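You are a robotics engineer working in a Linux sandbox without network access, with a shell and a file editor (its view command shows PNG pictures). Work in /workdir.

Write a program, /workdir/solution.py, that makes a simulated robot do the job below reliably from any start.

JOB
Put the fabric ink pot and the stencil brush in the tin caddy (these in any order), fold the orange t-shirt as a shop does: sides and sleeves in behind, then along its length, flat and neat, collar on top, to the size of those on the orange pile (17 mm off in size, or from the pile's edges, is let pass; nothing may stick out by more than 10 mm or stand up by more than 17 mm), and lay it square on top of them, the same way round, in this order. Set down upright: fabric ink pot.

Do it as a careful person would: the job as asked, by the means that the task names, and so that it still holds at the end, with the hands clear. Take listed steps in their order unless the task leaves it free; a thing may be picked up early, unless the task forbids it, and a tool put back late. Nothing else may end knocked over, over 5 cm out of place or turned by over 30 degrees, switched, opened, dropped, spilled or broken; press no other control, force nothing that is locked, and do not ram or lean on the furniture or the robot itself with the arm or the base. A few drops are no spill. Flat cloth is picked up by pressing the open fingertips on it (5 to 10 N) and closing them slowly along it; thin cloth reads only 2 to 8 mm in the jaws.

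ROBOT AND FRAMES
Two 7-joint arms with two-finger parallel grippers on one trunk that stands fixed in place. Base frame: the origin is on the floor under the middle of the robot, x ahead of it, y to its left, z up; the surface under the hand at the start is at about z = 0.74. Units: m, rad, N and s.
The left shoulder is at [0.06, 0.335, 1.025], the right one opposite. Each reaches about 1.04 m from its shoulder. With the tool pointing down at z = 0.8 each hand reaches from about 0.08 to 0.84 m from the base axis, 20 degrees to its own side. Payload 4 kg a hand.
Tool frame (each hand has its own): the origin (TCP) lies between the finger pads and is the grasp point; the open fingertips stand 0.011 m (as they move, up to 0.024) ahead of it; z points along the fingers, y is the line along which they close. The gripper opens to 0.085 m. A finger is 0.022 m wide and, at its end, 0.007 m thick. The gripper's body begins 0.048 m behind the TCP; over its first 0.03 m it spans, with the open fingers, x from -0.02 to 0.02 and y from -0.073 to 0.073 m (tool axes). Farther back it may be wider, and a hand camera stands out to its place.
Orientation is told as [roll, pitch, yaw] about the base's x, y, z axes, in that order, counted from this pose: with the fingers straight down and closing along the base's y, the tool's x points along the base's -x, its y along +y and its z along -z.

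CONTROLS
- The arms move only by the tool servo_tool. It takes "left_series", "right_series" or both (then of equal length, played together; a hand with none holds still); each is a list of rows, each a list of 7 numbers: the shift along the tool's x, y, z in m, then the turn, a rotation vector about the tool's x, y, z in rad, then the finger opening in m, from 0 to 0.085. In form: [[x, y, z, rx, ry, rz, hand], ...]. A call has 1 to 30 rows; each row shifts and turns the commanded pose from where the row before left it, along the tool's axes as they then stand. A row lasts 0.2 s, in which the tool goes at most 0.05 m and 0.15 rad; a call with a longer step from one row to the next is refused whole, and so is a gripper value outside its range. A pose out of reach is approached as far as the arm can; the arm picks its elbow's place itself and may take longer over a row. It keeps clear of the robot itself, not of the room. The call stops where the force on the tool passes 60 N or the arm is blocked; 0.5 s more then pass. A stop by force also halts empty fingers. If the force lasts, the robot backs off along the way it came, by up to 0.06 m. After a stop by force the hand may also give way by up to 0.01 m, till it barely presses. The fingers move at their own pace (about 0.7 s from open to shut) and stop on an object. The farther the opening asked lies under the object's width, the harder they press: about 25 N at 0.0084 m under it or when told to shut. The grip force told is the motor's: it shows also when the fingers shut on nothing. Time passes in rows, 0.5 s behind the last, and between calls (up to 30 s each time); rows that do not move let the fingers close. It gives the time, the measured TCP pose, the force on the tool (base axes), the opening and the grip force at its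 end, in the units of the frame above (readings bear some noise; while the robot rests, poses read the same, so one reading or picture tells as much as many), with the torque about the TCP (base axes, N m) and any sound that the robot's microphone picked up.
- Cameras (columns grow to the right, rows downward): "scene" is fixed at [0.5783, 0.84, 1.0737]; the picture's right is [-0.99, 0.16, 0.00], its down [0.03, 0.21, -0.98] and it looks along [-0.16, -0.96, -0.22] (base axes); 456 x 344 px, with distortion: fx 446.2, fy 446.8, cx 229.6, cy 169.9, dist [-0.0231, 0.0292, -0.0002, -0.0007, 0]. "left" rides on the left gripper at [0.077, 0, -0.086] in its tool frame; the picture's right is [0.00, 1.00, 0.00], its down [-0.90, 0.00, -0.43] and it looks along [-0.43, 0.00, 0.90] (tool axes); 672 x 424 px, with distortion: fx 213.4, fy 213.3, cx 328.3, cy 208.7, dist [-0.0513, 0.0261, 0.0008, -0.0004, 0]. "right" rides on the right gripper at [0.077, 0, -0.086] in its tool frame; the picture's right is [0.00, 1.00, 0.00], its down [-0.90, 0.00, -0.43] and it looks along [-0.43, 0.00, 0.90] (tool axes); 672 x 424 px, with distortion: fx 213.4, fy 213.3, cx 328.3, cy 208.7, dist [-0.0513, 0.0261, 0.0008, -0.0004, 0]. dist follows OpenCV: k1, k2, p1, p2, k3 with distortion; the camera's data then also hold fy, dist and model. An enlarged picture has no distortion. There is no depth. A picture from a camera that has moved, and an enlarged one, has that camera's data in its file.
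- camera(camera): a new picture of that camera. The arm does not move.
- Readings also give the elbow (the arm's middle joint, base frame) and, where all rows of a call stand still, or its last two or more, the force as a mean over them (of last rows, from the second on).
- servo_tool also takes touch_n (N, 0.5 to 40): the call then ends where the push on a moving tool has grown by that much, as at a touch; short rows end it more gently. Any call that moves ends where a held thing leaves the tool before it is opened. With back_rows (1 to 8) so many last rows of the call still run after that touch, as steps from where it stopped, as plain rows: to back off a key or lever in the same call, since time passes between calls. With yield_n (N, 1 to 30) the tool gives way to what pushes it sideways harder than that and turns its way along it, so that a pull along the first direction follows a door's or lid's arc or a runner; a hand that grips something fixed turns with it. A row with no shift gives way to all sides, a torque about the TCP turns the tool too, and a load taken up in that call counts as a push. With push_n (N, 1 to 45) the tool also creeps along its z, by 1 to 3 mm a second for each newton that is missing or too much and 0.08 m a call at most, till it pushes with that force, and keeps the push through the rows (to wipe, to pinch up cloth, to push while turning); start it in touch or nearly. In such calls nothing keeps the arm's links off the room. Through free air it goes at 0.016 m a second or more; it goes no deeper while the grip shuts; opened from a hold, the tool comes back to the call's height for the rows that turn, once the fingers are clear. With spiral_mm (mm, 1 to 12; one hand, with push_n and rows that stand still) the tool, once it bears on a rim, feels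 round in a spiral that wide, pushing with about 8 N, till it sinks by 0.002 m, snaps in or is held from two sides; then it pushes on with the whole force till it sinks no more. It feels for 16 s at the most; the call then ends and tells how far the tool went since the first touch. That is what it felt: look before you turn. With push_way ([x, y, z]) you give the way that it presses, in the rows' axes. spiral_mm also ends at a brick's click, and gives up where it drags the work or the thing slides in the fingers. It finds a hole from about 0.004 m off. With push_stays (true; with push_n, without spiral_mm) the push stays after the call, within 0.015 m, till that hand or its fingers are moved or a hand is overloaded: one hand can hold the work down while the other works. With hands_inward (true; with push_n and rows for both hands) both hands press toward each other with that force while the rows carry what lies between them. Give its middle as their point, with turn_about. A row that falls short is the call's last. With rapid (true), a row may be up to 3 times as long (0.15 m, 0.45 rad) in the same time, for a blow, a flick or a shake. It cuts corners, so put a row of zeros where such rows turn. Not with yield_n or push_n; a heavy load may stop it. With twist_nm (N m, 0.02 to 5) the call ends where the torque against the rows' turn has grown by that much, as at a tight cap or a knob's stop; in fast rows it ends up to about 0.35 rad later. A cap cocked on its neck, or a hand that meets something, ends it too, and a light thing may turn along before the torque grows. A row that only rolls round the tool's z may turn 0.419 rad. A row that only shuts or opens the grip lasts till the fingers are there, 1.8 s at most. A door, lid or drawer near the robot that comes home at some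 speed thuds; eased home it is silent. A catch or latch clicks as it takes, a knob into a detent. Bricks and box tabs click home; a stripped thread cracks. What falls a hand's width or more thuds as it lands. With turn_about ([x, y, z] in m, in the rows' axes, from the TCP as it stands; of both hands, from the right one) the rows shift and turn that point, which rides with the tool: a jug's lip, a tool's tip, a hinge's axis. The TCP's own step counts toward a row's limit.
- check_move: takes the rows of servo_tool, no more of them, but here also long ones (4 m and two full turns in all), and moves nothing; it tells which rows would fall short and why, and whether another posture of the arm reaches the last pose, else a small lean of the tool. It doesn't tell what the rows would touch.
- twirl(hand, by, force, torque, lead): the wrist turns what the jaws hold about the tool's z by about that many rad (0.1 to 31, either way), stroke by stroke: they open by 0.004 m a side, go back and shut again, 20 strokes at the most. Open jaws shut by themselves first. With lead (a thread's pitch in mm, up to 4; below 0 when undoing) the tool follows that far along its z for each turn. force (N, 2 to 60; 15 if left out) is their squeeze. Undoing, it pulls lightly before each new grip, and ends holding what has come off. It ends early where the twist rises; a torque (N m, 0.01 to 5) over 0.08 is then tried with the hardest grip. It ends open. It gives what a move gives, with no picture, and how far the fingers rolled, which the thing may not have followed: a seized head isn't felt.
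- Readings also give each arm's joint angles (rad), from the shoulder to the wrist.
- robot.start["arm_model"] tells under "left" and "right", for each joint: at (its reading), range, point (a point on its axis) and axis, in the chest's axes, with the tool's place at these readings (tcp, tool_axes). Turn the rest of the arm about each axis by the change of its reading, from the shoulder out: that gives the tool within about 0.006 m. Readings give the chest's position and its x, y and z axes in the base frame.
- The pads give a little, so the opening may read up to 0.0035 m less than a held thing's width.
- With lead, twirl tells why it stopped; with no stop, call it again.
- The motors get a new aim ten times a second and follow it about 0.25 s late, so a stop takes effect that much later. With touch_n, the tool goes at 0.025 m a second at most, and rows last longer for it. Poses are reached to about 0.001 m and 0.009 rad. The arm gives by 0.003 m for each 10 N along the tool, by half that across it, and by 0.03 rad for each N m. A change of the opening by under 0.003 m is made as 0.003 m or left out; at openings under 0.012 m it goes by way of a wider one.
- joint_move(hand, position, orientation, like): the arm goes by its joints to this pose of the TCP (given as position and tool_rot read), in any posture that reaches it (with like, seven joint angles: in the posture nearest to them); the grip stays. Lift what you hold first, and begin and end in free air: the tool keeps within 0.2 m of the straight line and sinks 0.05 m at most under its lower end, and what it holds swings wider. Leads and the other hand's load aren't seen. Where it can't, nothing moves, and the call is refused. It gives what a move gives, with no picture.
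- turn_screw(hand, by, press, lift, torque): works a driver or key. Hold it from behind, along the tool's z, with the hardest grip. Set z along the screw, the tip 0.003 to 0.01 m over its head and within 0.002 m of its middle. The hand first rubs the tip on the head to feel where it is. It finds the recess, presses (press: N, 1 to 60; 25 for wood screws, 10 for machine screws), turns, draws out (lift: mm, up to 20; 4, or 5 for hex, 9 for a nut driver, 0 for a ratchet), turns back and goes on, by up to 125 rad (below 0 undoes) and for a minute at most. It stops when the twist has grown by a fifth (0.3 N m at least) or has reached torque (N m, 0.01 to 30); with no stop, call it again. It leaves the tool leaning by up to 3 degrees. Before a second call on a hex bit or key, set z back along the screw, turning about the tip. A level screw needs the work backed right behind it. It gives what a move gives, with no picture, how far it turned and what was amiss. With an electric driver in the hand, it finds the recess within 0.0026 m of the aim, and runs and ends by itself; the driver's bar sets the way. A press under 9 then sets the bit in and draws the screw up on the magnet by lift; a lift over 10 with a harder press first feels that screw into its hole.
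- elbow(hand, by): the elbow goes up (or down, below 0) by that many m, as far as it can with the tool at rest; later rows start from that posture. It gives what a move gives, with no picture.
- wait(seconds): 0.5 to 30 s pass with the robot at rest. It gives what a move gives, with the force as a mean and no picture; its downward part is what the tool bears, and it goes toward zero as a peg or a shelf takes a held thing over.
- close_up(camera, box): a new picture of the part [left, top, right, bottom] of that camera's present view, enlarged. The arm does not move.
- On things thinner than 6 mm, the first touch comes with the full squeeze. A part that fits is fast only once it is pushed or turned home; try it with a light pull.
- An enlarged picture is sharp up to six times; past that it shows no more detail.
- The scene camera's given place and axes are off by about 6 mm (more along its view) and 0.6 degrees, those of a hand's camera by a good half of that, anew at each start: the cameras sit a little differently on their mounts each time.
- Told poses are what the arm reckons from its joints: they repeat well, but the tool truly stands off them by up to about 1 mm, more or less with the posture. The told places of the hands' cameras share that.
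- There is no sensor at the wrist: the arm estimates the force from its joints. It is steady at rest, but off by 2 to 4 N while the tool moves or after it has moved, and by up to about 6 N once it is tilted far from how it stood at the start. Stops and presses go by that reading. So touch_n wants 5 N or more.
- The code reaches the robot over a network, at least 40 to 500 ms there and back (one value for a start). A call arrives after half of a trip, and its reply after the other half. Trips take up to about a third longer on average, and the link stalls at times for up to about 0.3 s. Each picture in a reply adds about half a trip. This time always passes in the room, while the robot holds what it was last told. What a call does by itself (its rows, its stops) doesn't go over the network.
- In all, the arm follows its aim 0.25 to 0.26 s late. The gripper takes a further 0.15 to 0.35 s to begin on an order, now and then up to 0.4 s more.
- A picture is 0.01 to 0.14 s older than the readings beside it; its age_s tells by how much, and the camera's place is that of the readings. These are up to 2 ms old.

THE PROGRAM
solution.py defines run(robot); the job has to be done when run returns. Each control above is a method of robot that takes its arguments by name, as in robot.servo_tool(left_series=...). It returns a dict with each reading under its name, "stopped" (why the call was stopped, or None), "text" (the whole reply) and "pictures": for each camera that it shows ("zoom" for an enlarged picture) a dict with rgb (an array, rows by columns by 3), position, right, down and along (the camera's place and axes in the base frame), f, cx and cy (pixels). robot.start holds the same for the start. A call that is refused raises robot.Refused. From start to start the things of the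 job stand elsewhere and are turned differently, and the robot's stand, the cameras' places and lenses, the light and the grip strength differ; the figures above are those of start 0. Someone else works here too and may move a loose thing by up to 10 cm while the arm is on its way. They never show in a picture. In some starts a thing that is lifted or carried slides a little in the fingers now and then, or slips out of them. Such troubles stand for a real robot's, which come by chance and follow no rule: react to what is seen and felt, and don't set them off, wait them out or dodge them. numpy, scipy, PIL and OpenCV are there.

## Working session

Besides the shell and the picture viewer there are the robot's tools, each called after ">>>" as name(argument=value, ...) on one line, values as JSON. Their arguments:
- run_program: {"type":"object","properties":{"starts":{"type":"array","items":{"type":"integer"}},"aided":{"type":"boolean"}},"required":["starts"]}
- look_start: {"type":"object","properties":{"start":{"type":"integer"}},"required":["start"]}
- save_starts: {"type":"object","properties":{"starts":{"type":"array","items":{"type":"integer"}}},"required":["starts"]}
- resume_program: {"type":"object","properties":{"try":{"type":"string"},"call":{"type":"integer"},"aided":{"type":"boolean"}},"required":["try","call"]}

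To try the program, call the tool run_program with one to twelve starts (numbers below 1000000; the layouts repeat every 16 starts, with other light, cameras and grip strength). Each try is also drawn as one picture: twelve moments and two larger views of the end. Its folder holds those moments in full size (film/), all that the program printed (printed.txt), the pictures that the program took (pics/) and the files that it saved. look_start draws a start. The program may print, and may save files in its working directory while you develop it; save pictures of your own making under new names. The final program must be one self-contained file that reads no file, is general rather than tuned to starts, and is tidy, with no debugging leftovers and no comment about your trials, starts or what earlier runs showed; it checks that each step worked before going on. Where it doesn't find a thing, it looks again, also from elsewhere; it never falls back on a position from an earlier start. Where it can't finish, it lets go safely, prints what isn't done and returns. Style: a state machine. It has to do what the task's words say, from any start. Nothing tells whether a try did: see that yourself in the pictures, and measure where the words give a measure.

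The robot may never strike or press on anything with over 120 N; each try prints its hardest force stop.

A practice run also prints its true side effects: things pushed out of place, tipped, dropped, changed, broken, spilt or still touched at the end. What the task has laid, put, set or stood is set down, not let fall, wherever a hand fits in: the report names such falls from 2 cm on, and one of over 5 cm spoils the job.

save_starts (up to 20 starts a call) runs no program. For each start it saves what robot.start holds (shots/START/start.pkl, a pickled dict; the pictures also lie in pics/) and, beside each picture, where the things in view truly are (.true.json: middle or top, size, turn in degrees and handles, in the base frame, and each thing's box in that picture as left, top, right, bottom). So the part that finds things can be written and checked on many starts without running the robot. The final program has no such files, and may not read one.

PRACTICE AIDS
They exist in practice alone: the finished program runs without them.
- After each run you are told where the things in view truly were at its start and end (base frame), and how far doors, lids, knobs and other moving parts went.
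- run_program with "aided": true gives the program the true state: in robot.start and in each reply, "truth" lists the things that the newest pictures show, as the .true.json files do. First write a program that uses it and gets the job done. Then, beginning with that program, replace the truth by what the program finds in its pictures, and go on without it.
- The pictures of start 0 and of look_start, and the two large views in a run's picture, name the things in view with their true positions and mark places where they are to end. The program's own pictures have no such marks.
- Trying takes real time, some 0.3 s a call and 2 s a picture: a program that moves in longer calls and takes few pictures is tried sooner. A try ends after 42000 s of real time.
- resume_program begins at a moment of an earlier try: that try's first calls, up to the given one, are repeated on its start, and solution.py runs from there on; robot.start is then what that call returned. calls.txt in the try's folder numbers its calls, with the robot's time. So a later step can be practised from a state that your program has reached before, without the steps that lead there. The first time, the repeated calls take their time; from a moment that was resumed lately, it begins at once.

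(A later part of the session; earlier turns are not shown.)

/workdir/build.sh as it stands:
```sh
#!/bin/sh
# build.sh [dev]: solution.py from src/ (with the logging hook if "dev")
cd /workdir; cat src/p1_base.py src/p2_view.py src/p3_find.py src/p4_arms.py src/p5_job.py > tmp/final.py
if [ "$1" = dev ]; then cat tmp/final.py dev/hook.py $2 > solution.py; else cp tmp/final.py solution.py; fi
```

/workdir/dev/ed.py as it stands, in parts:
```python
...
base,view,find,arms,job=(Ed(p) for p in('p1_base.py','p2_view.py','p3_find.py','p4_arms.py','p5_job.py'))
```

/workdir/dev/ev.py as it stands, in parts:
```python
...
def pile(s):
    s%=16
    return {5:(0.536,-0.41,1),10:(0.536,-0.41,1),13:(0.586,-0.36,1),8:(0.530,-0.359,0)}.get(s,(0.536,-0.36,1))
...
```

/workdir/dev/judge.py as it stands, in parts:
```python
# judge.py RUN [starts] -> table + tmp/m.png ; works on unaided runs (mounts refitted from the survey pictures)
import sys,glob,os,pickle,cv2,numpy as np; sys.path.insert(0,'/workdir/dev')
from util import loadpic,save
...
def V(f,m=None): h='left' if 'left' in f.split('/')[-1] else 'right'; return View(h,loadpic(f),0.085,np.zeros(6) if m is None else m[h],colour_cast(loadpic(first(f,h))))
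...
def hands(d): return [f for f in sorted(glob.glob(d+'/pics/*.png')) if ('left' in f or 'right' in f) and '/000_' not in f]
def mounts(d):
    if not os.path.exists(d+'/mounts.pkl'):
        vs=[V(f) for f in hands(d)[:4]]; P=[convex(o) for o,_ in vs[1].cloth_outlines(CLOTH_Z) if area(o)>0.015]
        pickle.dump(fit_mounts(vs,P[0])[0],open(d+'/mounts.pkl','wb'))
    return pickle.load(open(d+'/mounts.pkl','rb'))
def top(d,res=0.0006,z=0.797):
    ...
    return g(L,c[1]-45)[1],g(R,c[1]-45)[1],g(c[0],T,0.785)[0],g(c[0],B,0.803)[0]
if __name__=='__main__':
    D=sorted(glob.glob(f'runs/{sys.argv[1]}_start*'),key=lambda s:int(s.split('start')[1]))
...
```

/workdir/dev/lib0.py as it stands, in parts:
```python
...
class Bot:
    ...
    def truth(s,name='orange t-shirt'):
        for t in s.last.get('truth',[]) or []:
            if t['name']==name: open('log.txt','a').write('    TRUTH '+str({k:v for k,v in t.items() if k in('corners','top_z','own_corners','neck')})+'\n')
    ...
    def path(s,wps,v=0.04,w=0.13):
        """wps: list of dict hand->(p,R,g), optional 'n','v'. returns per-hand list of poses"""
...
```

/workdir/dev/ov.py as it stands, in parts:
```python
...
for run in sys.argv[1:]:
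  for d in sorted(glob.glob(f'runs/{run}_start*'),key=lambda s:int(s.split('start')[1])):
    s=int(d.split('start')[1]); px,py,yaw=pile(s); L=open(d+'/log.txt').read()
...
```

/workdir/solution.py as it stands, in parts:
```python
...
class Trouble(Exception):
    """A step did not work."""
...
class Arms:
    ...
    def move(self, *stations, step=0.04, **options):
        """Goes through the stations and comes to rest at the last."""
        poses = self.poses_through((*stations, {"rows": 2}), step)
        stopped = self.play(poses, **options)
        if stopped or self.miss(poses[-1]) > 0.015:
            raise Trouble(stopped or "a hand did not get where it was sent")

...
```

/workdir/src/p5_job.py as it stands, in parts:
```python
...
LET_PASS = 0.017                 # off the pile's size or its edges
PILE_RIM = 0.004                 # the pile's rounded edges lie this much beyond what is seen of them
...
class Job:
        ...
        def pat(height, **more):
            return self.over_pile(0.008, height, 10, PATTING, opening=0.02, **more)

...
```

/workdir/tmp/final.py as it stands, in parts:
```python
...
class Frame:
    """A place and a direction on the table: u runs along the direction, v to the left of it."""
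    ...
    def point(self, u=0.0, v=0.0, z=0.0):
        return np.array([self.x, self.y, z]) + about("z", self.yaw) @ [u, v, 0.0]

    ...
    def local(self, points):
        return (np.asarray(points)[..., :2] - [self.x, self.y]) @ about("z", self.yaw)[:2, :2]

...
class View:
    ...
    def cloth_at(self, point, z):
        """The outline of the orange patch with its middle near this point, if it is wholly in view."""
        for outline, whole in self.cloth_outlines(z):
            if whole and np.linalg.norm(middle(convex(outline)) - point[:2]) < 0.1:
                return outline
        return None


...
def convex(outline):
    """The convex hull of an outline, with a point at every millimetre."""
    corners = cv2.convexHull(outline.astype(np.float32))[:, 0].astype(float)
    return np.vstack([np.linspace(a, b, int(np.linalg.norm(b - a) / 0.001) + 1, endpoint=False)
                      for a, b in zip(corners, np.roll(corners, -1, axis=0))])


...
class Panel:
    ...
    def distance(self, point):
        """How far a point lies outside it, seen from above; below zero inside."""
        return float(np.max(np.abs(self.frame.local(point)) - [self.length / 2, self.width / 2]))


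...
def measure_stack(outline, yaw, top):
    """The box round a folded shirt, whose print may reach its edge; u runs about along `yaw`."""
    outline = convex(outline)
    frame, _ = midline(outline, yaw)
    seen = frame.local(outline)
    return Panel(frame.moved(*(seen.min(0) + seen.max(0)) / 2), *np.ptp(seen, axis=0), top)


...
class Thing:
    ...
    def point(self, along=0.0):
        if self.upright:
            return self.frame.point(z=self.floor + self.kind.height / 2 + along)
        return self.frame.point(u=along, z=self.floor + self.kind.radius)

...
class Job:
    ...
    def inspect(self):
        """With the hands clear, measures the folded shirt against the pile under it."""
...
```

```bash
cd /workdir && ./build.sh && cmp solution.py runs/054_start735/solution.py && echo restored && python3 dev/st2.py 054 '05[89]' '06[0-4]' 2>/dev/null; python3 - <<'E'
import pickle,glob,numpy as np
for d in sorted(glob.glob('runs/05[5-9]_start*')+glob.glob('runs/06[0-4]_start*'),key=lambda s:s[-3:]):
    T=pickle.load(open(d+'/truth.pkl','rb')); t=[q for q in T if q['name']=='orange t-shirt'][0]
    p=max([q for q in T if q['name'].startswith('folded')],key=lambda q:q['centre'][2]); a=np.radians(p['yaw']+90)
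    R=np.array([[np.cos(a),-np.sin(a)],[np.sin(a),np.cos(a)]]); c=(np.array(t['corners'])[:,:2]-p['centre'][:2])@R*1e3
    print(d[-3:],'top',t['top_z'],'corners u,v',np.round(c).astype(int).tolist(),'span v %.0f'%np.ptp(c[:,1]))
E
grep -c . runs/054_start72[4-9]/printed.txt runs/054_start73*/printed.txt
```

```text
restored
726 true top 34 stereo max 34 at u -23 v 76 median 24.0 p10/p90 [16. 30.]
727 true top 37 stereo max 38 at u 20 v 65 median 29.0 p10/p90 [22. 35.]
728 true top 34 stereo max 48 at u 100 v 76 median 29.0 p10/p90 [19. 33.]
730 true top 33 stereo max 34 at u 16 v -68 median 28.0 p10/p90 [22. 33.]
731 true top 36 stereo max 37 at u -20 v 74 median 27.0 p10/p90 [20. 32.]
733 true top 35 stereo max 35 at u -11 v 70 median 24.0 p10/p90 [19. 31.]
735 true top 33 stereo max 42 at u 74 v -7 median 27.0 p10/p90 [19. 32.]
726 top 0.816 corners u,v [[105, -78], [97, 105], [-106, 86], [-112, -74]] span v 183
727 top 0.819 corners u,v [[103, -87], [101, 88], [-110, 86], [-113, -72]] span v 175
728 top 0.816 corners u,v [[98, -88], [95, 98], [-109, 87], [-114, -71]] span v 186
729 top 0.82 corners u,v [[95, -87], [94, 102], [-117, 83], [-116, -75]] span v 189
730 top 0.815 corners u,v [[94, -89], [99, 102], [-112, 84], [-116, -70]] span v 191
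731 top 0.818 corners u,v [[98, -95], [94, 98], [-112, 84], [-115, -75]] span v 193
732 top 0.82 corners u,v [[101, -84], [92, 98], [-111, 81], [-114, -72]] span v 182
733 top 0.817 corners u,v [[99, -95], [102, 90], [-114, 83], [-116, -76]] span v 185
734 top 0.824 corners u,v [[97, -73], [106, 78], [-113, 83], [-116, -69]] span v 156
735 top 0.815 corners u,v [[93, -100], [101, 95], [-107, 86], [-119, -75]] span v 195
runs/054_start724/printed.txt:1
runs/054_start725/printed.txt:1
runs/054_start726/printed.txt:1
runs/054_start727/printed.txt:1
runs/054_start728/printed.txt:1
runs/054_start729/printed.txt:1
runs/054_start730/printed.txt:1
runs/054_start731/printed.txt:1
runs/054_start732/printed.txt:1
runs/054_start733/printed.txt:1
runs/054_start734/printed.txt:1
runs/054_start735/printed.txt:1
```

View /workdir/tmp/h.png

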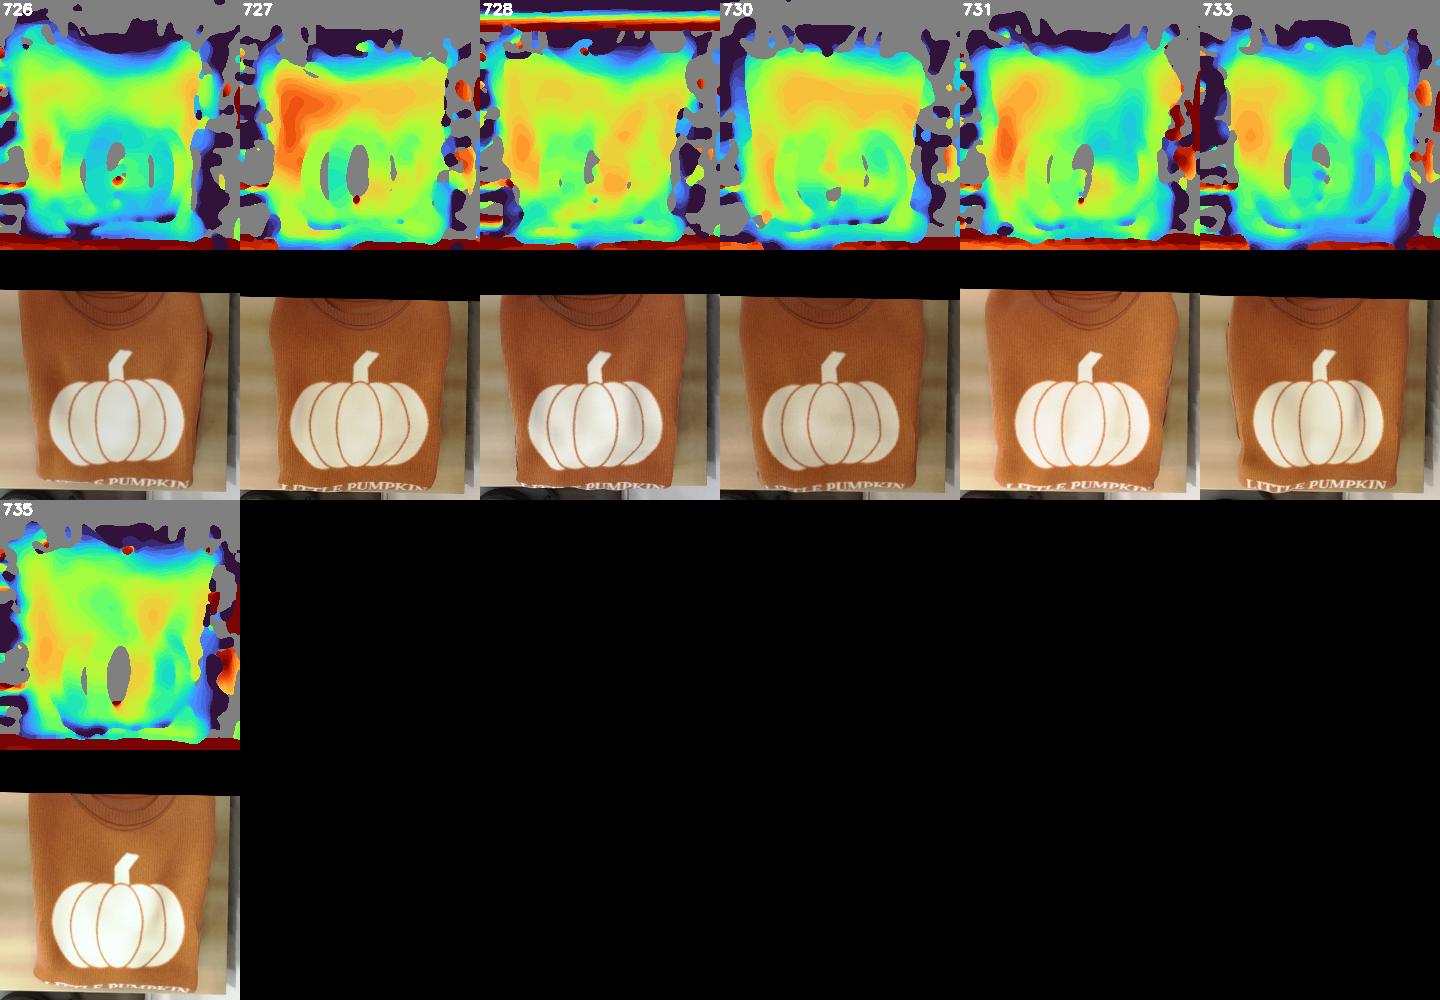

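```bash
cd /workdir; diff tmp/src_046/p5_job.py src/p5_job.py; cat > dev/taper.py <<'E'
# taper.py RUN...: side edges of the final packet along its length (mm, pile frame; the right one may be the pile's own)
import sys; sys.path.insert(0,'/workdir/dev')
from judge import *
def edges(d):
    im,o,v,P=top(d); c=convex(v.cloth_at(P.point(),0.797)); raw=P.local(v.cloth_at(P.point(),0.797))*1e3
    m=np.zeros((300,300),np.uint8); cv2.fillPoly(m,[np.round(raw[:,::-1]+150).astype(np.int32)],1)
    us=np.arange(-95,91,5); L=np.array([np.where(m[150+u])[0].max()-150 for u in us]); R=np.array([np.where(m[150+u])[0].min()-150 for u in us])
    return us,L,R
if __name__=='__main__':
  for run in sys.argv[1:]:
    A=[]
    for d in sorted(glob.glob(f'runs/{run}_start*')):
        if 'is done' not in open(d+'/printed.txt').read(): continue
        try: us,L,R=edges(d)
        except Exception as e: print(d,e); continue
        A.append([L[:3].mean(),R[:3].mean(),L[:3].mean()-R[:3].mean(),np.median(L),np.median(R),np.median(L)-np.median(R),L.max(),R.min(),L.max()-R.min(),max(L.max()-np.median(L),np.median(R)-R.min())])
    A=np.array(A); print(run,len(A),' nearL nearR nearW  medL  medR  medW  maxL  minR  boxW  prot'); print('  mean ',np.round(A.mean(0),1)); print('  sd   ',np.round(A.std(0),1)); print('  prot ',A[:,-1].astype(int),'medW',A[:,5].astype(int))
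E
python3 dev/taper.py 046 047 054 2>/dev/null
```

```text
27,28c27,28
< FIRST_FOLD = (0.005, -0.015)     # beyond half the pile's width, at the hem and at the collar
< STRIP = (0.008, -0.028)          # the same for the whole width: the shoulders roll out while it hangs
---
> FIRST_FOLD = (0.003, -0.015)     # beyond half the pile's width, at the hem and at the collar
> STRIP = (0.001, -0.028)          # the same for the whole width: the shoulders roll out while it hangs
046 11  nearL nearR nearW  medL  medR  medW  maxL  minR  boxW  prot
  mean  [ 84.8 -79.4 164.2  90.3 -90.1 180.4  96.3 -96.7 193.    7.7]
  sd    [3.7 2.  4.8 4.2 4.3 3.6 6.  6.1 5.  2.2]
  prot  [ 8  9  4 10  6 10  9 10  4  6  6] medW [179 183 185 185 177 184 178 181 176 174 178]
047 12  nearL nearR nearW  medL  medR  medW  maxL  minR  boxW  prot
  mean  [ 78.  -77.9 155.9  89.6 -87.1 176.7  97.8 -94.2 191.9   9.3]
  sd    [6.  0.8 6.3 3.2 2.6 2.9 5.4 3.7 5.5 2.4]
  prot  [14  7 12  9  8 12  9 10  5  7  9  6] medW [178 173 181 177 178 177 181 177 172 175 175 173]
054 12  nearL nearR nearW  medL  medR  medW  maxL  minR  boxW  prot
  mean  [ 79.9 -78.2 158.1  89.4 -86.9 176.3  96.7 -92.1 188.8   7.3]
  sd    [4.3 0.9 4.8 4.4 3.6 5.2 5.9 4.7 7.1 1.8]
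  prot  [ 4  6 11  7  9  9  8  7  7  7  4  6] medW [173 174 180 172 176 180 179 185 173 176 164 181]
```

```bash
cd /workdir && cat dev/hook.py | head -60; python3 - <<'E'
import pickle,glob,numpy as np
A=[]
for d in sorted(glob.glob('runs/04[89]_start*')+glob.glob('runs/05[0-3]_start*')+glob.glob('runs/05[5-9]_start*')+glob.glob('runs/06[0-4]_start*'),key=lambda s:s[-3:]):
    T=pickle.load(open(d+'/truth.pkl','rb')); t=[q for q in T if q['name']=='orange t-shirt'][0]
    p=max([q for q in T if q['name'].startswith('folded')],key=lambda q:q['centre'][2]); a=np.radians(p['yaw']+90)
    R=np.array([[np.cos(a),-np.sin(a)],[np.sin(a),np.cos(a)]]); c=(np.array(t['corners'])[:,:2]-p['centre'][:2])@R*1e3
    A.append(c.ravel())
A=np.array(A); print(len(A),np.round(A.mean(0),1),np.round(A.std(0),1))
E
tail -n 4 runs/045_start660/printed.txt | cut -c1-400; ls runs/045_start660; ls -d runs/045*
```

```text
# ======================= dev hook
import time as _t, pickle as _pk
_T0=_t.time(); _N=[0]; STOP_AT=None; SHOTS=True
def LOG(*a): open('log.txt','a').write(' '.join(map(str,a))+'\n')
np.set_printoptions(precision=4,suppress=True,linewidth=200)
_call=Arms.call
def _logged(s,control,**k):
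    _N[0]+=1
    try: r=_call(s,control,**k)
    except Trouble as e: LOG('   REFUSED',e); raise
    d=s.readings; hs=[h for h in HANDS if h+'_series' in k or k.get('hand')==h]
    LOG(f"  [{_N[0]}] t={d['clock']:.1f} {control} {k.get('camera','')}",{a:k[a] for a in('touch_n','push_n') if a in k} or '',(r.get('stopped') or '')[:100])
    for h in hs: LOG('      ',h[0],np.round(d[h+'_position'],4),'F',d[h+'_wrist_force'],'w',d[h+'_grip_width'],'el',np.round(d[h+'_elbow'],2),'q',np.round(d[h+'_joint angles'],1))
    for l in r['text'].split('\n'):
        if 'reach' in l or 'sound' in l or 'short' in l: LOG('       !!',l[:200])
    return r
Arms.call=_logged
def TRUE(job,name,top=False):
    L=[t for t in job.arms.readings.get('truth') or [] if t['name']==name]
    return L[0] if L else None
def ZOOM(job,lo,hi,cam='scene'):
    p=job.arms.robot.start['pictures'][cam]; d=np.array([[x,y,z] for x in(lo[0],hi[0]) for y in(lo[1],hi[1]) for z in(lo[2],hi[2])])-p['position']; z=d@p['along']
    u=p['f']*(d@p['right'])/z+p['cx']; v=p['f']*(d@p['down'])/z+p['cy']; H,W=p['rgb'].shape[:2]
    job.arms.call('close_up',camera=cam,box=[int(max(0,u.min()-10)),int(max(0,v.min()-10)),int(min(W,u.max()+10)),int(min(H,v.max()+10))])
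def _fmt(x):
    if isinstance(x,Frame): return f'({x.x:.4f},{x.y:.4f},{x.yaw:.1f})'
    if isinstance(x,Panel): return f'{_fmt(x.frame)} {x.length:.4f}x{x.width:.4f} top {x.top:.3f}'
    if isinstance(x,Thing): return f'{x.kind.name} {_fmt(x.frame)} up={x.upright}'
    return str(x)
def _spy(name):
    f=globals()[name]
    def g(*a,**k):
        r=f(*a,**k); LOG('    =',name,_fmt(r)); return r
    globals()[name]=g
for _n in ('measure_shirt','measure_strip','measure_stack','find_caddy','find_thing','sag_of','height_of_cloth','fit_mounts'): _spy(_n)
def SHIRT(job,tag):
    t=TRUE(job,'orange t-shirt')
    if t: LOG('    TRUTH',tag,{k:t[k] for k in('corners','top_z','own_corners','neck') if k in t})
def _wrap(name):
    f=getattr(Job,name)
    def g(s):
        LOG(f'STATE {name} call={_N[0]} real={_t.time()-_T0:.0f}')
        if name==STOP_AT: return None
        _ST[0]=name
        if name=='take':
            t=TRUE(s,s.thing.kind.name); LOG('    TAKE',_fmt(s.thing),s.grip,t and (t['centre'],t['yaw']))
        if SHOTS and name in("inspect",) and "scene" in s.arms.robot.start["pictures"]:
            c=s.pile.frame.point(z=0.74)
            ZOOM(s,c+([0,-0.1,0.02] if name=='lay_on_pile' else [-0.15,-0.13,0]),c+([0.25,0.1,0.3] if name=='lay_on_pile' else [0.15,0.13,0.11]))
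        r=f(s)
        if name in('pinch_first_side','pinch_second_side','pinch_middle'): LOG('    PINCH',name,s.arms.width('left'),s.arms.width('right'))
        return r
    g.__name__=name; setattr(Job,name,g)
for _n in STATES if 'STATES' in globals() else ('survey locate approach take carry_across carry_to_caddy set_down check_caddy next_thing pinch_first_side fold_first_side pinch_second_side fold_second_side check_pile pinch_middle draw_onto_pile turn_onto_pile release inspect').split(): _wrap(_n)
import os as _os
def TICKET(name):
    for i in range(99):
        try: _os.mkdir(f'/workdir/tmp/tickets/{name}_{i}'); return i
16 [  98.8  -56.9   59.4   94.9 -112.5   54.2  -76.6  -78.4] [ 3.8 65.1 78.2  8.1  4.  61.8 78.8 10.7]
The job is done.
calls.txt
film
film.png
log.txt
mounts.pkl
pics
printed.txt
resp.pkl
solution.py
stereo_a.pkl
runs/045_start654
runs/045_start655
runs/045_start656
runs/045_start657
runs/045_start658
runs/045_start659
runs/045_start660
runs/045_start661
runs/045_start662
runs/045_start663
runs/045_start664
runs/045_start665
```

```bash
cd /workdir && cat > dev/corn.py <<'E'
# corn.py RUN...: true corners of the final packet in the pile's frame (aided runs with the hook, or measuring resumes)
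import pickle,glob,sys,os,re,ast,numpy as np; sys.path.insert(0,'/workdir/dev')
from ev import pile
def get(d):
    if os.path.exists(d+'/truth.pkl'): t=[q for q in pickle.load(open(d+'/truth.pkl','rb')) if q['name']=='orange t-shirt'][0]
    else: t=ast.literal_eval(re.findall(r"TRUTH \S+ (\{.*\})",open(d+'/log.txt').read())[-1])
    x,y,a=pile(int(d.split('start')[1])); a=np.radians(a); R=np.array([[np.cos(a),-np.sin(a)],[np.sin(a),np.cos(a)]])
    c=(np.array(t['corners'])[:,:2]-[x,y])@R*1e3; k=lambda su,sv:c[np.argmax(c@[su,sv])]
    return [k(1,1)[1],k(1,-1)[1],k(-1,1)[1],k(-1,-1)[1],k(-1,1)[0],k(-1,-1)[0],t['top_z']*1e3]
for g in sys.argv[1:]:
    A=[]
    for d in sorted(x for q in g.split(',') for x in glob.glob(f'runs/{q}_start*')):
        try: a=get(d)
        except Exception as e: continue
        if abs(a[0])<130: A.append(a)
    A=np.array(A); print(g,len(A),'farL farR nearL nearR uL uR top\n  mean',np.round(A.mean(0),1),'\n  sd  ',np.round(A.std(0),1))
E
python3 dev/corn.py 043 044 045 '04[89],05[0-35-9],06[0-4]' 2>/dev/null; grep -n "target" tmp/src_043/p5_job.py tmp/src_046/p5_job.py | grep moved | head; cat dev/x21.py | head -50; sed -n 60,80p dev/hook.py
```

```text
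043 12 farL farR nearL nearR uL uR top
  mean [  87.   -91.6   87.9  -74.1 -110.7 -115.2  819.8] 
  sd   [10.2  5.8  4.3  2.8  5.5  2.7  1.9]
044 12 farL farR nearL nearR uL uR top
  mean [  86.1 -101.9   83.9  -81.4 -105.3 -114.   819. ] 
  sd   [9.3 5.6 4.3 3.5 5.  2.1 2.8]
045 11 farL farR nearL nearR uL uR top
  mean [  96.   -93.    88.3  -75.1 -108.8 -109.5  818.6] 
  sd   [5.6 8.1 5.  3.3 5.4 3.6 1.7]
04[89],05[0-35-9],06[0-4] 16 farL farR nearL nearR uL uR top
  mean [  92.6  -90.6   84.7  -73.6 -109.7 -114.9  818.6] 
  sd   [10.3  7.4  3.6  2.7  4.6  3.   2.3]
tmp/src_043/p5_job.py:451:        self.target = pile.moved(0.0165 - self.pile.length / 2, 0.0065, turn=0.5)
tmp/src_043/p5_job.py:456:        return middle_hold(self.target.moved(u=u), self.pile.top + height, tilt, stance, **more)
tmp/src_046/p5_job.py:451:        self.target = pile.moved(0.0185 - self.pile.length / 2, 0.0065, turn=0.5)
tmp/src_046/p5_job.py:456:        return middle_hold(self.target.moved(u=u), self.pile.top + height, tilt, stance, **more)


def TOP(s,tag):
    s.arms.call('camera',camera='scene'); t=TRUE(s,'orange t-shirt'); LOG('    TOP',tag,t and t['top_z'],t and t['corners'])
def STEREO(s,tag,frame,z,half=(0.125,0.11),height=0.29):
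    out=[]
    for du,dv in ((0,0.06),(0,-0.04),(-0.03,0.01)):
        s.arms.move({'right':camera_over(frame.point(du,dv),height+z-0.8)}); s.arms.call('wait',seconds=0.5)
        v=s.arms.look('right'); px=v.project(np.array([frame.point(a*half[0],b*half[1],z) for a in(1,-1) for b in(1,-1)]))
        box=[int(max(0,px[:,0].min())),int(max(0,px[:,1].min())),int(min(672,px[:,0].max())),int(min(424,px[:,1].max()))]
        out.append(s.arms.call('close_up',camera='right',box=box)['pictures']['zoom'])
    _pk.dump((out,s.arms.mounts['right'],v.told_axes,(frame.x,frame.y,frame.yaw)),open(f'stereo_{tag}.pkl','wb'))

V={'drag':0}
def turn_onto_pile(self):
    D=0.015*(1+V['drag']); pile, top = self.pile.frame, self.pile.top
    self.arms.move(middle_hold(pile.moved(0.045, 0.002, 62), top + 0.21, -10, partly(HANGING, 0.6), **BRISK),
                   middle_hold(pile.moved(0.085+D/2, 0.011, 30), top + 0.222, 10, HANGING, **BRISK),
                   self.over_pile(0.2+D, 0.218, 26, HANGING, **BRISK),
                   self.over_pile(0.155+D, 0.163, 24, partly(HANGING, 0.8)),
                   self.over_pile(0.025+D/2, 0.043, 17, partly(HANGING, 0.1)), self.over_pile(0.0, 0.02, 15), step=0.028)
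    self.check_held()
    if 'LOG' in globals(): LOG('    HELD',self.arms.width('left'),self.arms.width('right'))
    return self.release
Job.turn_onto_pile=turn_onto_pile
def release(s):
    def pat(u,height,**more): return s.over_pile(u,height,12 if u<0.05 else 3,np.array([(0.056,42,0),(-0.052,10,0)]),opening=0.025,**more)
    s.arms.move(jaws(0.03), s.over_pile(-0.023, 0.073, 15, step=0.02), pat(0.008,0.073)); TOP(s,'released')
    for u in (0.085,0.125,0.105):
        s.arms.move(pat(u,0.06),{'left':pat(u,0.04)['left']}); s.arms.feel({'left':pat(u,0.0)['left']},force=12); s.arms.move(pat(u,0.06))
        TOP(s,f'u{u}')
    s.arms.move(pat(0.1,0.09))
    s.to_do.remove("fold the t-shirt")
    try: s.inspect()
    except Trouble as e: print('inspect',e)
    STEREO(s,'a',s.pile.frame,0.81)
    s.cloth_from_above(s.pile.frame.point(), s.pile.top + 0.012, height=0.41)
Job.release=release
#RUN
def run(robot):
    V['drag']=START()%2; LOG('VAR',V)
    Job(robot).run()
        try: _os.mkdir(f'/workdir/tmp/tickets/{name}_{i}'); return i
        except FileExistsError: pass
import re as _re
def START(): return int(_re.search(r'start(\d+)',_os.getcwd()).group(1))
def RESUME(robot,run,holding=True):
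    s=open(f'/workdir/runs/{run}_start{START()}/log.txt').read(); job=Job(robot)
    a=_re.findall(r'array\(\[(.*?)\]\)',s[s.index('= fit_mounts'):],_re.S)[:2]
    job.arms.mounts=dict(zip(HANDS,[np.array([float(v) for v in x.split(',')]) for x in a]))
    def panel(n):
        v=[float(x) for x in _re.findall(n+r' \((\S+),(\S+),(\S+)\) (\S+)x(\S+) top (\S+)',s)[0]]; return Panel(Frame(*v[:3]),*v[3:])
    job.pile=panel('measure_stack'); job.shirt=panel('measure_shirt'); job.target=job.pile.frame; job.to_fetch=[]
    if holding: job.arms.asked={h:0.0 for h in HANDS}
    return job
_ST=['']
_cfa=Job.cloth_from_above
def _cfa2(s,*a,**k):
    try: return _cfa(s,*a,**k)
    finally:
        if _ST[0] in('pinch_second_side','pinch_middle','inspect'): SHIRT(s,_ST[0])
Job.cloth_from_above=_cfa2
def STATE(name):
```

```bash
cd /workdir && cat dev/ed.py; cat > dev/insp.py <<'E'
# insp.py RUN...: what inspect() sees, offline
import sys,json; sys.path.insert(0,'/workdir/dev')
from judge import *
for run in sys.argv[1:]:
    out=[]
    for d in sorted(glob.glob(f'runs/{run}_start*')):
        if 'is done' not in open(d+'/printed.txt').read(): continue
        s=int(d.split('start')[1]); P=Frame(*pile(s)); m=mounts(d); F=[f for f in hands(d) if 'right' in f.split('/')[-1]]
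        pl=measure_stack(V(F[-3],m).cloth_at(P.point(),0.772),0.0,0.782); o=V(F[-1],m).cloth_at(P.point(),0.794)
        out.append('%d: pile %.0f wider %+.0f beyond %+.0f'%(s,pl.width*1e3,(np.ptp(pl.frame.local(o)[:,1])-pl.width)*1e3,max(pl.distance(p) for p in convex(o))*1e3))
    print('\n'.join(' | '.join(out[i:i+3]) for i in range(0,len(out),3)))
E
python3 dev/insp.py 046 047 054 2>&1 | tail -14
```

```text
class Ed:
    def __init__(s,p): s.p='/workdir/src/'+p; s.s=open(s.p).read()
    def __call__(s,a,b):
        assert s.s.count(a)==1,(a,s.s.count(a)); s.s=s.s.replace(a,b); open(s.p,'w').write(s.s); return s
base,view,find,arms,job=(Ed(p) for p in('p1_base.py','p2_view.py','p3_find.py','p4_arms.py','p5_job.py'))
700: pile 185 wider +13 beyond +11 | 701: pile 185 wider +17 beyond +13 | 702: pile 187 wider +8 beyond +14
703: pile 187 wider +14 beyond +19 | 704: pile 185 wider +7 beyond +10 | 705: pile 184 wider +17 beyond +15
706: pile 183 wider +14 beyond +11 | 707: pile 185 wider +10 beyond +14 | 708: pile 184 wider +2 beyond +10
710: pile 184 wider +4 beyond +7 | 711: pile 186 wider +5 beyond +8
712: pile 184 wider +16 beyond +17 | 713: pile 184 wider +3 beyond +10 | 714: pile 185 wider +19 beyond +11
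715: pile 184 wider +10 beyond +12 | 716: pile 185 wider +11 beyond +8 | 717: pile 185 wider +12 beyond +8
718: pile 184 wider +15 beyond +17 | 719: pile 184 wider +12 beyond +8 | 720: pile 184 wider -1 beyond +10
721: pile 184 wider +7 beyond +12 | 722: pile 186 wider +8 beyond +13 | 723: pile 184 wider +3 beyond +8
724: pile 185 wider -2 beyond +12 | 725: pile 184 wider +2 beyond +11 | 726: pile 185 wider +17 beyond +14
727: pile 184 wider +4 beyond +9 | 728: pile 184 wider +9 beyond +13 | 729: pile 184 wider +10 beyond +16
730: pile 184 wider +9 beyond +13 | 731: pile 186 wider +15 beyond +11 | 732: pile 185 wider +3 beyond +11
733: pile 183 wider +8 beyond +11 | 734: pile 184 wider -10 beyond +10 | 735: pile 185 wider +10 beyond +12
```

```bash
cd /workdir && python3 - <<'E'
import sys; sys.path.insert(0,'dev')
from ed import *
job("FIRST_FOLD = (0.003, -0.015) ","FIRST_FOLD = (0.006, -0.015) ")
job("STRIP = (0.001, -0.028)  ","STRIP = (0.01, -0.028)   ")
job("self.pile.length / 2, 0.0065, turn=0.5)","self.pile.length / 2, 0.001, turn=1.8)")
job("""lie this much beyond what is seen of them
""","""lie this much beyond what is seen of them
PILE_SHOWS = 0.005               # beside a narrow shirt, and looks like part of it
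""")
job("""        self.arms.move(pat(0.08))
        self.to_do.remove("fold the t-shirt")
""","""        self.arms.move(pat(0.08))
""")
job("""        beyond = max(self.pile.distance(point) for point in convex(outline))
        wider = np.ptp(self.pile.frame.local(outline)[:, 1]) - self.pile.width
        if max(beyond, wider) > LET_PASS + PILE_RIM:
""","""        wider = np.ptp(self.pile.frame.local(outline)[:, 1]) - self.pile.width - PILE_RIM
        if not PILE_SHOWS - LET_PASS < wider < LET_PASS:
            raise Trouble("the t-shirt is not folded to the pile's width")
        self.to_do.remove("fold the t-shirt")
        if max(self.pile.distance(point) for point in convex(outline)) > LET_PASS + PILE_RIM:
""")
E
diff tmp/src_047/p5_job.py src/p5_job.py; sed -n 80,100p dev/hook.py; ./build.sh dev && python3 -c "import ast;ast.parse(open('solution.py').read())" && tail -n 8 solution.py | cut -c1-160; cat dev/sim.py | head -30
```

```text
27,28c27,28
< FIRST_FOLD = (0.003, -0.015)     # beyond half the pile's width, at the hem and at the collar
< STRIP = (0.001, -0.028)          # the same for the whole width: the shoulders roll out while it hangs
---
> FIRST_FOLD = (0.006, -0.015)     # beyond half the pile's width, at the hem and at the collar
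> STRIP = (0.01, -0.028)           # the same for the whole width: the shoulders roll out while it hangs
32a33
> PILE_SHOWS = 0.005               # beside a narrow shirt, and looks like part of it
451c452
<         self.target = pile.moved(0.0185 - self.pile.length / 2, 0.0065, turn=0.5)
---
>         self.target = pile.moved(0.0185 - self.pile.length / 2, 0.001, turn=1.8)
481d481
<         self.to_do.remove("fold the t-shirt")
489,491c489,493
<         beyond = max(self.pile.distance(point) for point in convex(outline))
<         wider = np.ptp(self.pile.frame.local(outline)[:, 1]) - self.pile.width
<         if max(beyond, wider) > LET_PASS + PILE_RIM:
---
>         wider = np.ptp(self.pile.frame.local(outline)[:, 1]) - self.pile.width - PILE_RIM
>         if not PILE_SHOWS - LET_PASS < wider < LET_PASS:
>             raise Trouble("the t-shirt is not folded to the pile's width")
>         self.to_do.remove("fold the t-shirt")
>         if max(self.pile.distance(point) for point in convex(outline)) > LET_PASS + PILE_RIM:
def STATE(name):
    def d(f): f.__name__=name; setattr(Job,name,f); _wrap(name)
    return d
def _cfa2(s,*a,**k):
    try: return _cfa(s,*a,**k)
    finally:
        if _ST[0] in('pinch_second_side','pinch_middle','inspect'): SHIRT(s,_ST[0])
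Job.cloth_from_above=_cfa2
def STATE(name):
    def d(f): f.__name__=name; setattr(Job,name,f); _wrap(name)
    return d
# offline servo model: run a program against a fake robot (kinematics only) and report clearances
import numpy as np, cv2, pickle, sys
from scipy.spatial.transform import Rotation as Rot
R0=np.diag([-1.0,1.0,-1.0])
class Fake:
    class Refused(Exception): pass
    def __init__(s,n=1,verbose=True):
        s.start=pickle.load(open(f'/workdir/shots/{n}/start.pkl','rb')); s.M=s.start['arm_model']; s.C=np.array(s.start['chest position'])
        s.q={h:np.array(s.M[h]['at'],float) for h in s.M}; s.g={h:0.085 for h in s.M}; s.t=0; s.verbose=verbose; s.tag=''
    def fk(s,h,q):
        m=s.M[h]; R=np.eye(3); t=np.zeros(3); pts=[]; ax=[]
        for i in range(7):
            p=np.array(m['point'][i]); pts.append(R@p+t+s.C); ax.append(R@np.array(m['axis'][i]))
            Q=cv2.Rodrigues(np.array(m['axis'][i])*(q[i]-m['at'][i]))[0]
            t=R@(p-Q@p)+t; R=R@Q
        return R@np.array(m['tcp'])+t+s.C, R@np.array(m['tool_axes']).T, np.array(pts), np.array(ax)
    def track(s,h,p,R):
        q=s.q[h].copy(); lo,hi=np.array(s.M[h]['range']).T
        for _ in range(40):
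            a,B,P,A=s.fk(h,q); e=np.r_[p-a,0.3*cv2.Rodrigues(R@B.T)[0].ravel()]
            if np.linalg.norm(e)<1e-4: break
            J=np.vstack([np.cross(A,a-P).T,0.3*A.T])
            q=np.clip(q+J.T@np.linalg.solve(J@J.T+1e-4*np.eye(6),e),lo,hi)
        d=np.abs(q-s.q[h]).max(); s.q[h]=q; return np.linalg.norm(e),d
    def body(s,h):
        a,R,P,_=s.fk(h,s.q[h]); L=np.linspace(0,1,12)[:,None]
        arm=np.vstack([P[1]+L*(P[3]-P[1]),P[3]+L*(P[5]-P[3]),P[5]+L*(a-0.19*R[:,2]-P[5])])
        w=0.04+0.033*s.g[h]/0.085
        B=[(-.055,.04,-.02,.02,-.125,-.083),(0,.095,-.03,.03,-.115,-.083),(0,.085,-.045,.045,-.16,-.145),(-.02,.02,-w,w,-.08,-.02),(-.011,.011,-s.g[h]/2-.007,s.g[h]/2+.007,-.02,.0225),(-.04,.04,-.04,.04,-.19,-.06)]
        G=np.array([[x,y,z] for b in B for x in np.linspace(b[0],b[1],4) for y in np.linspace(b[2],b[3],3) for z in np.linspace(b[4],b[5],3)])
```

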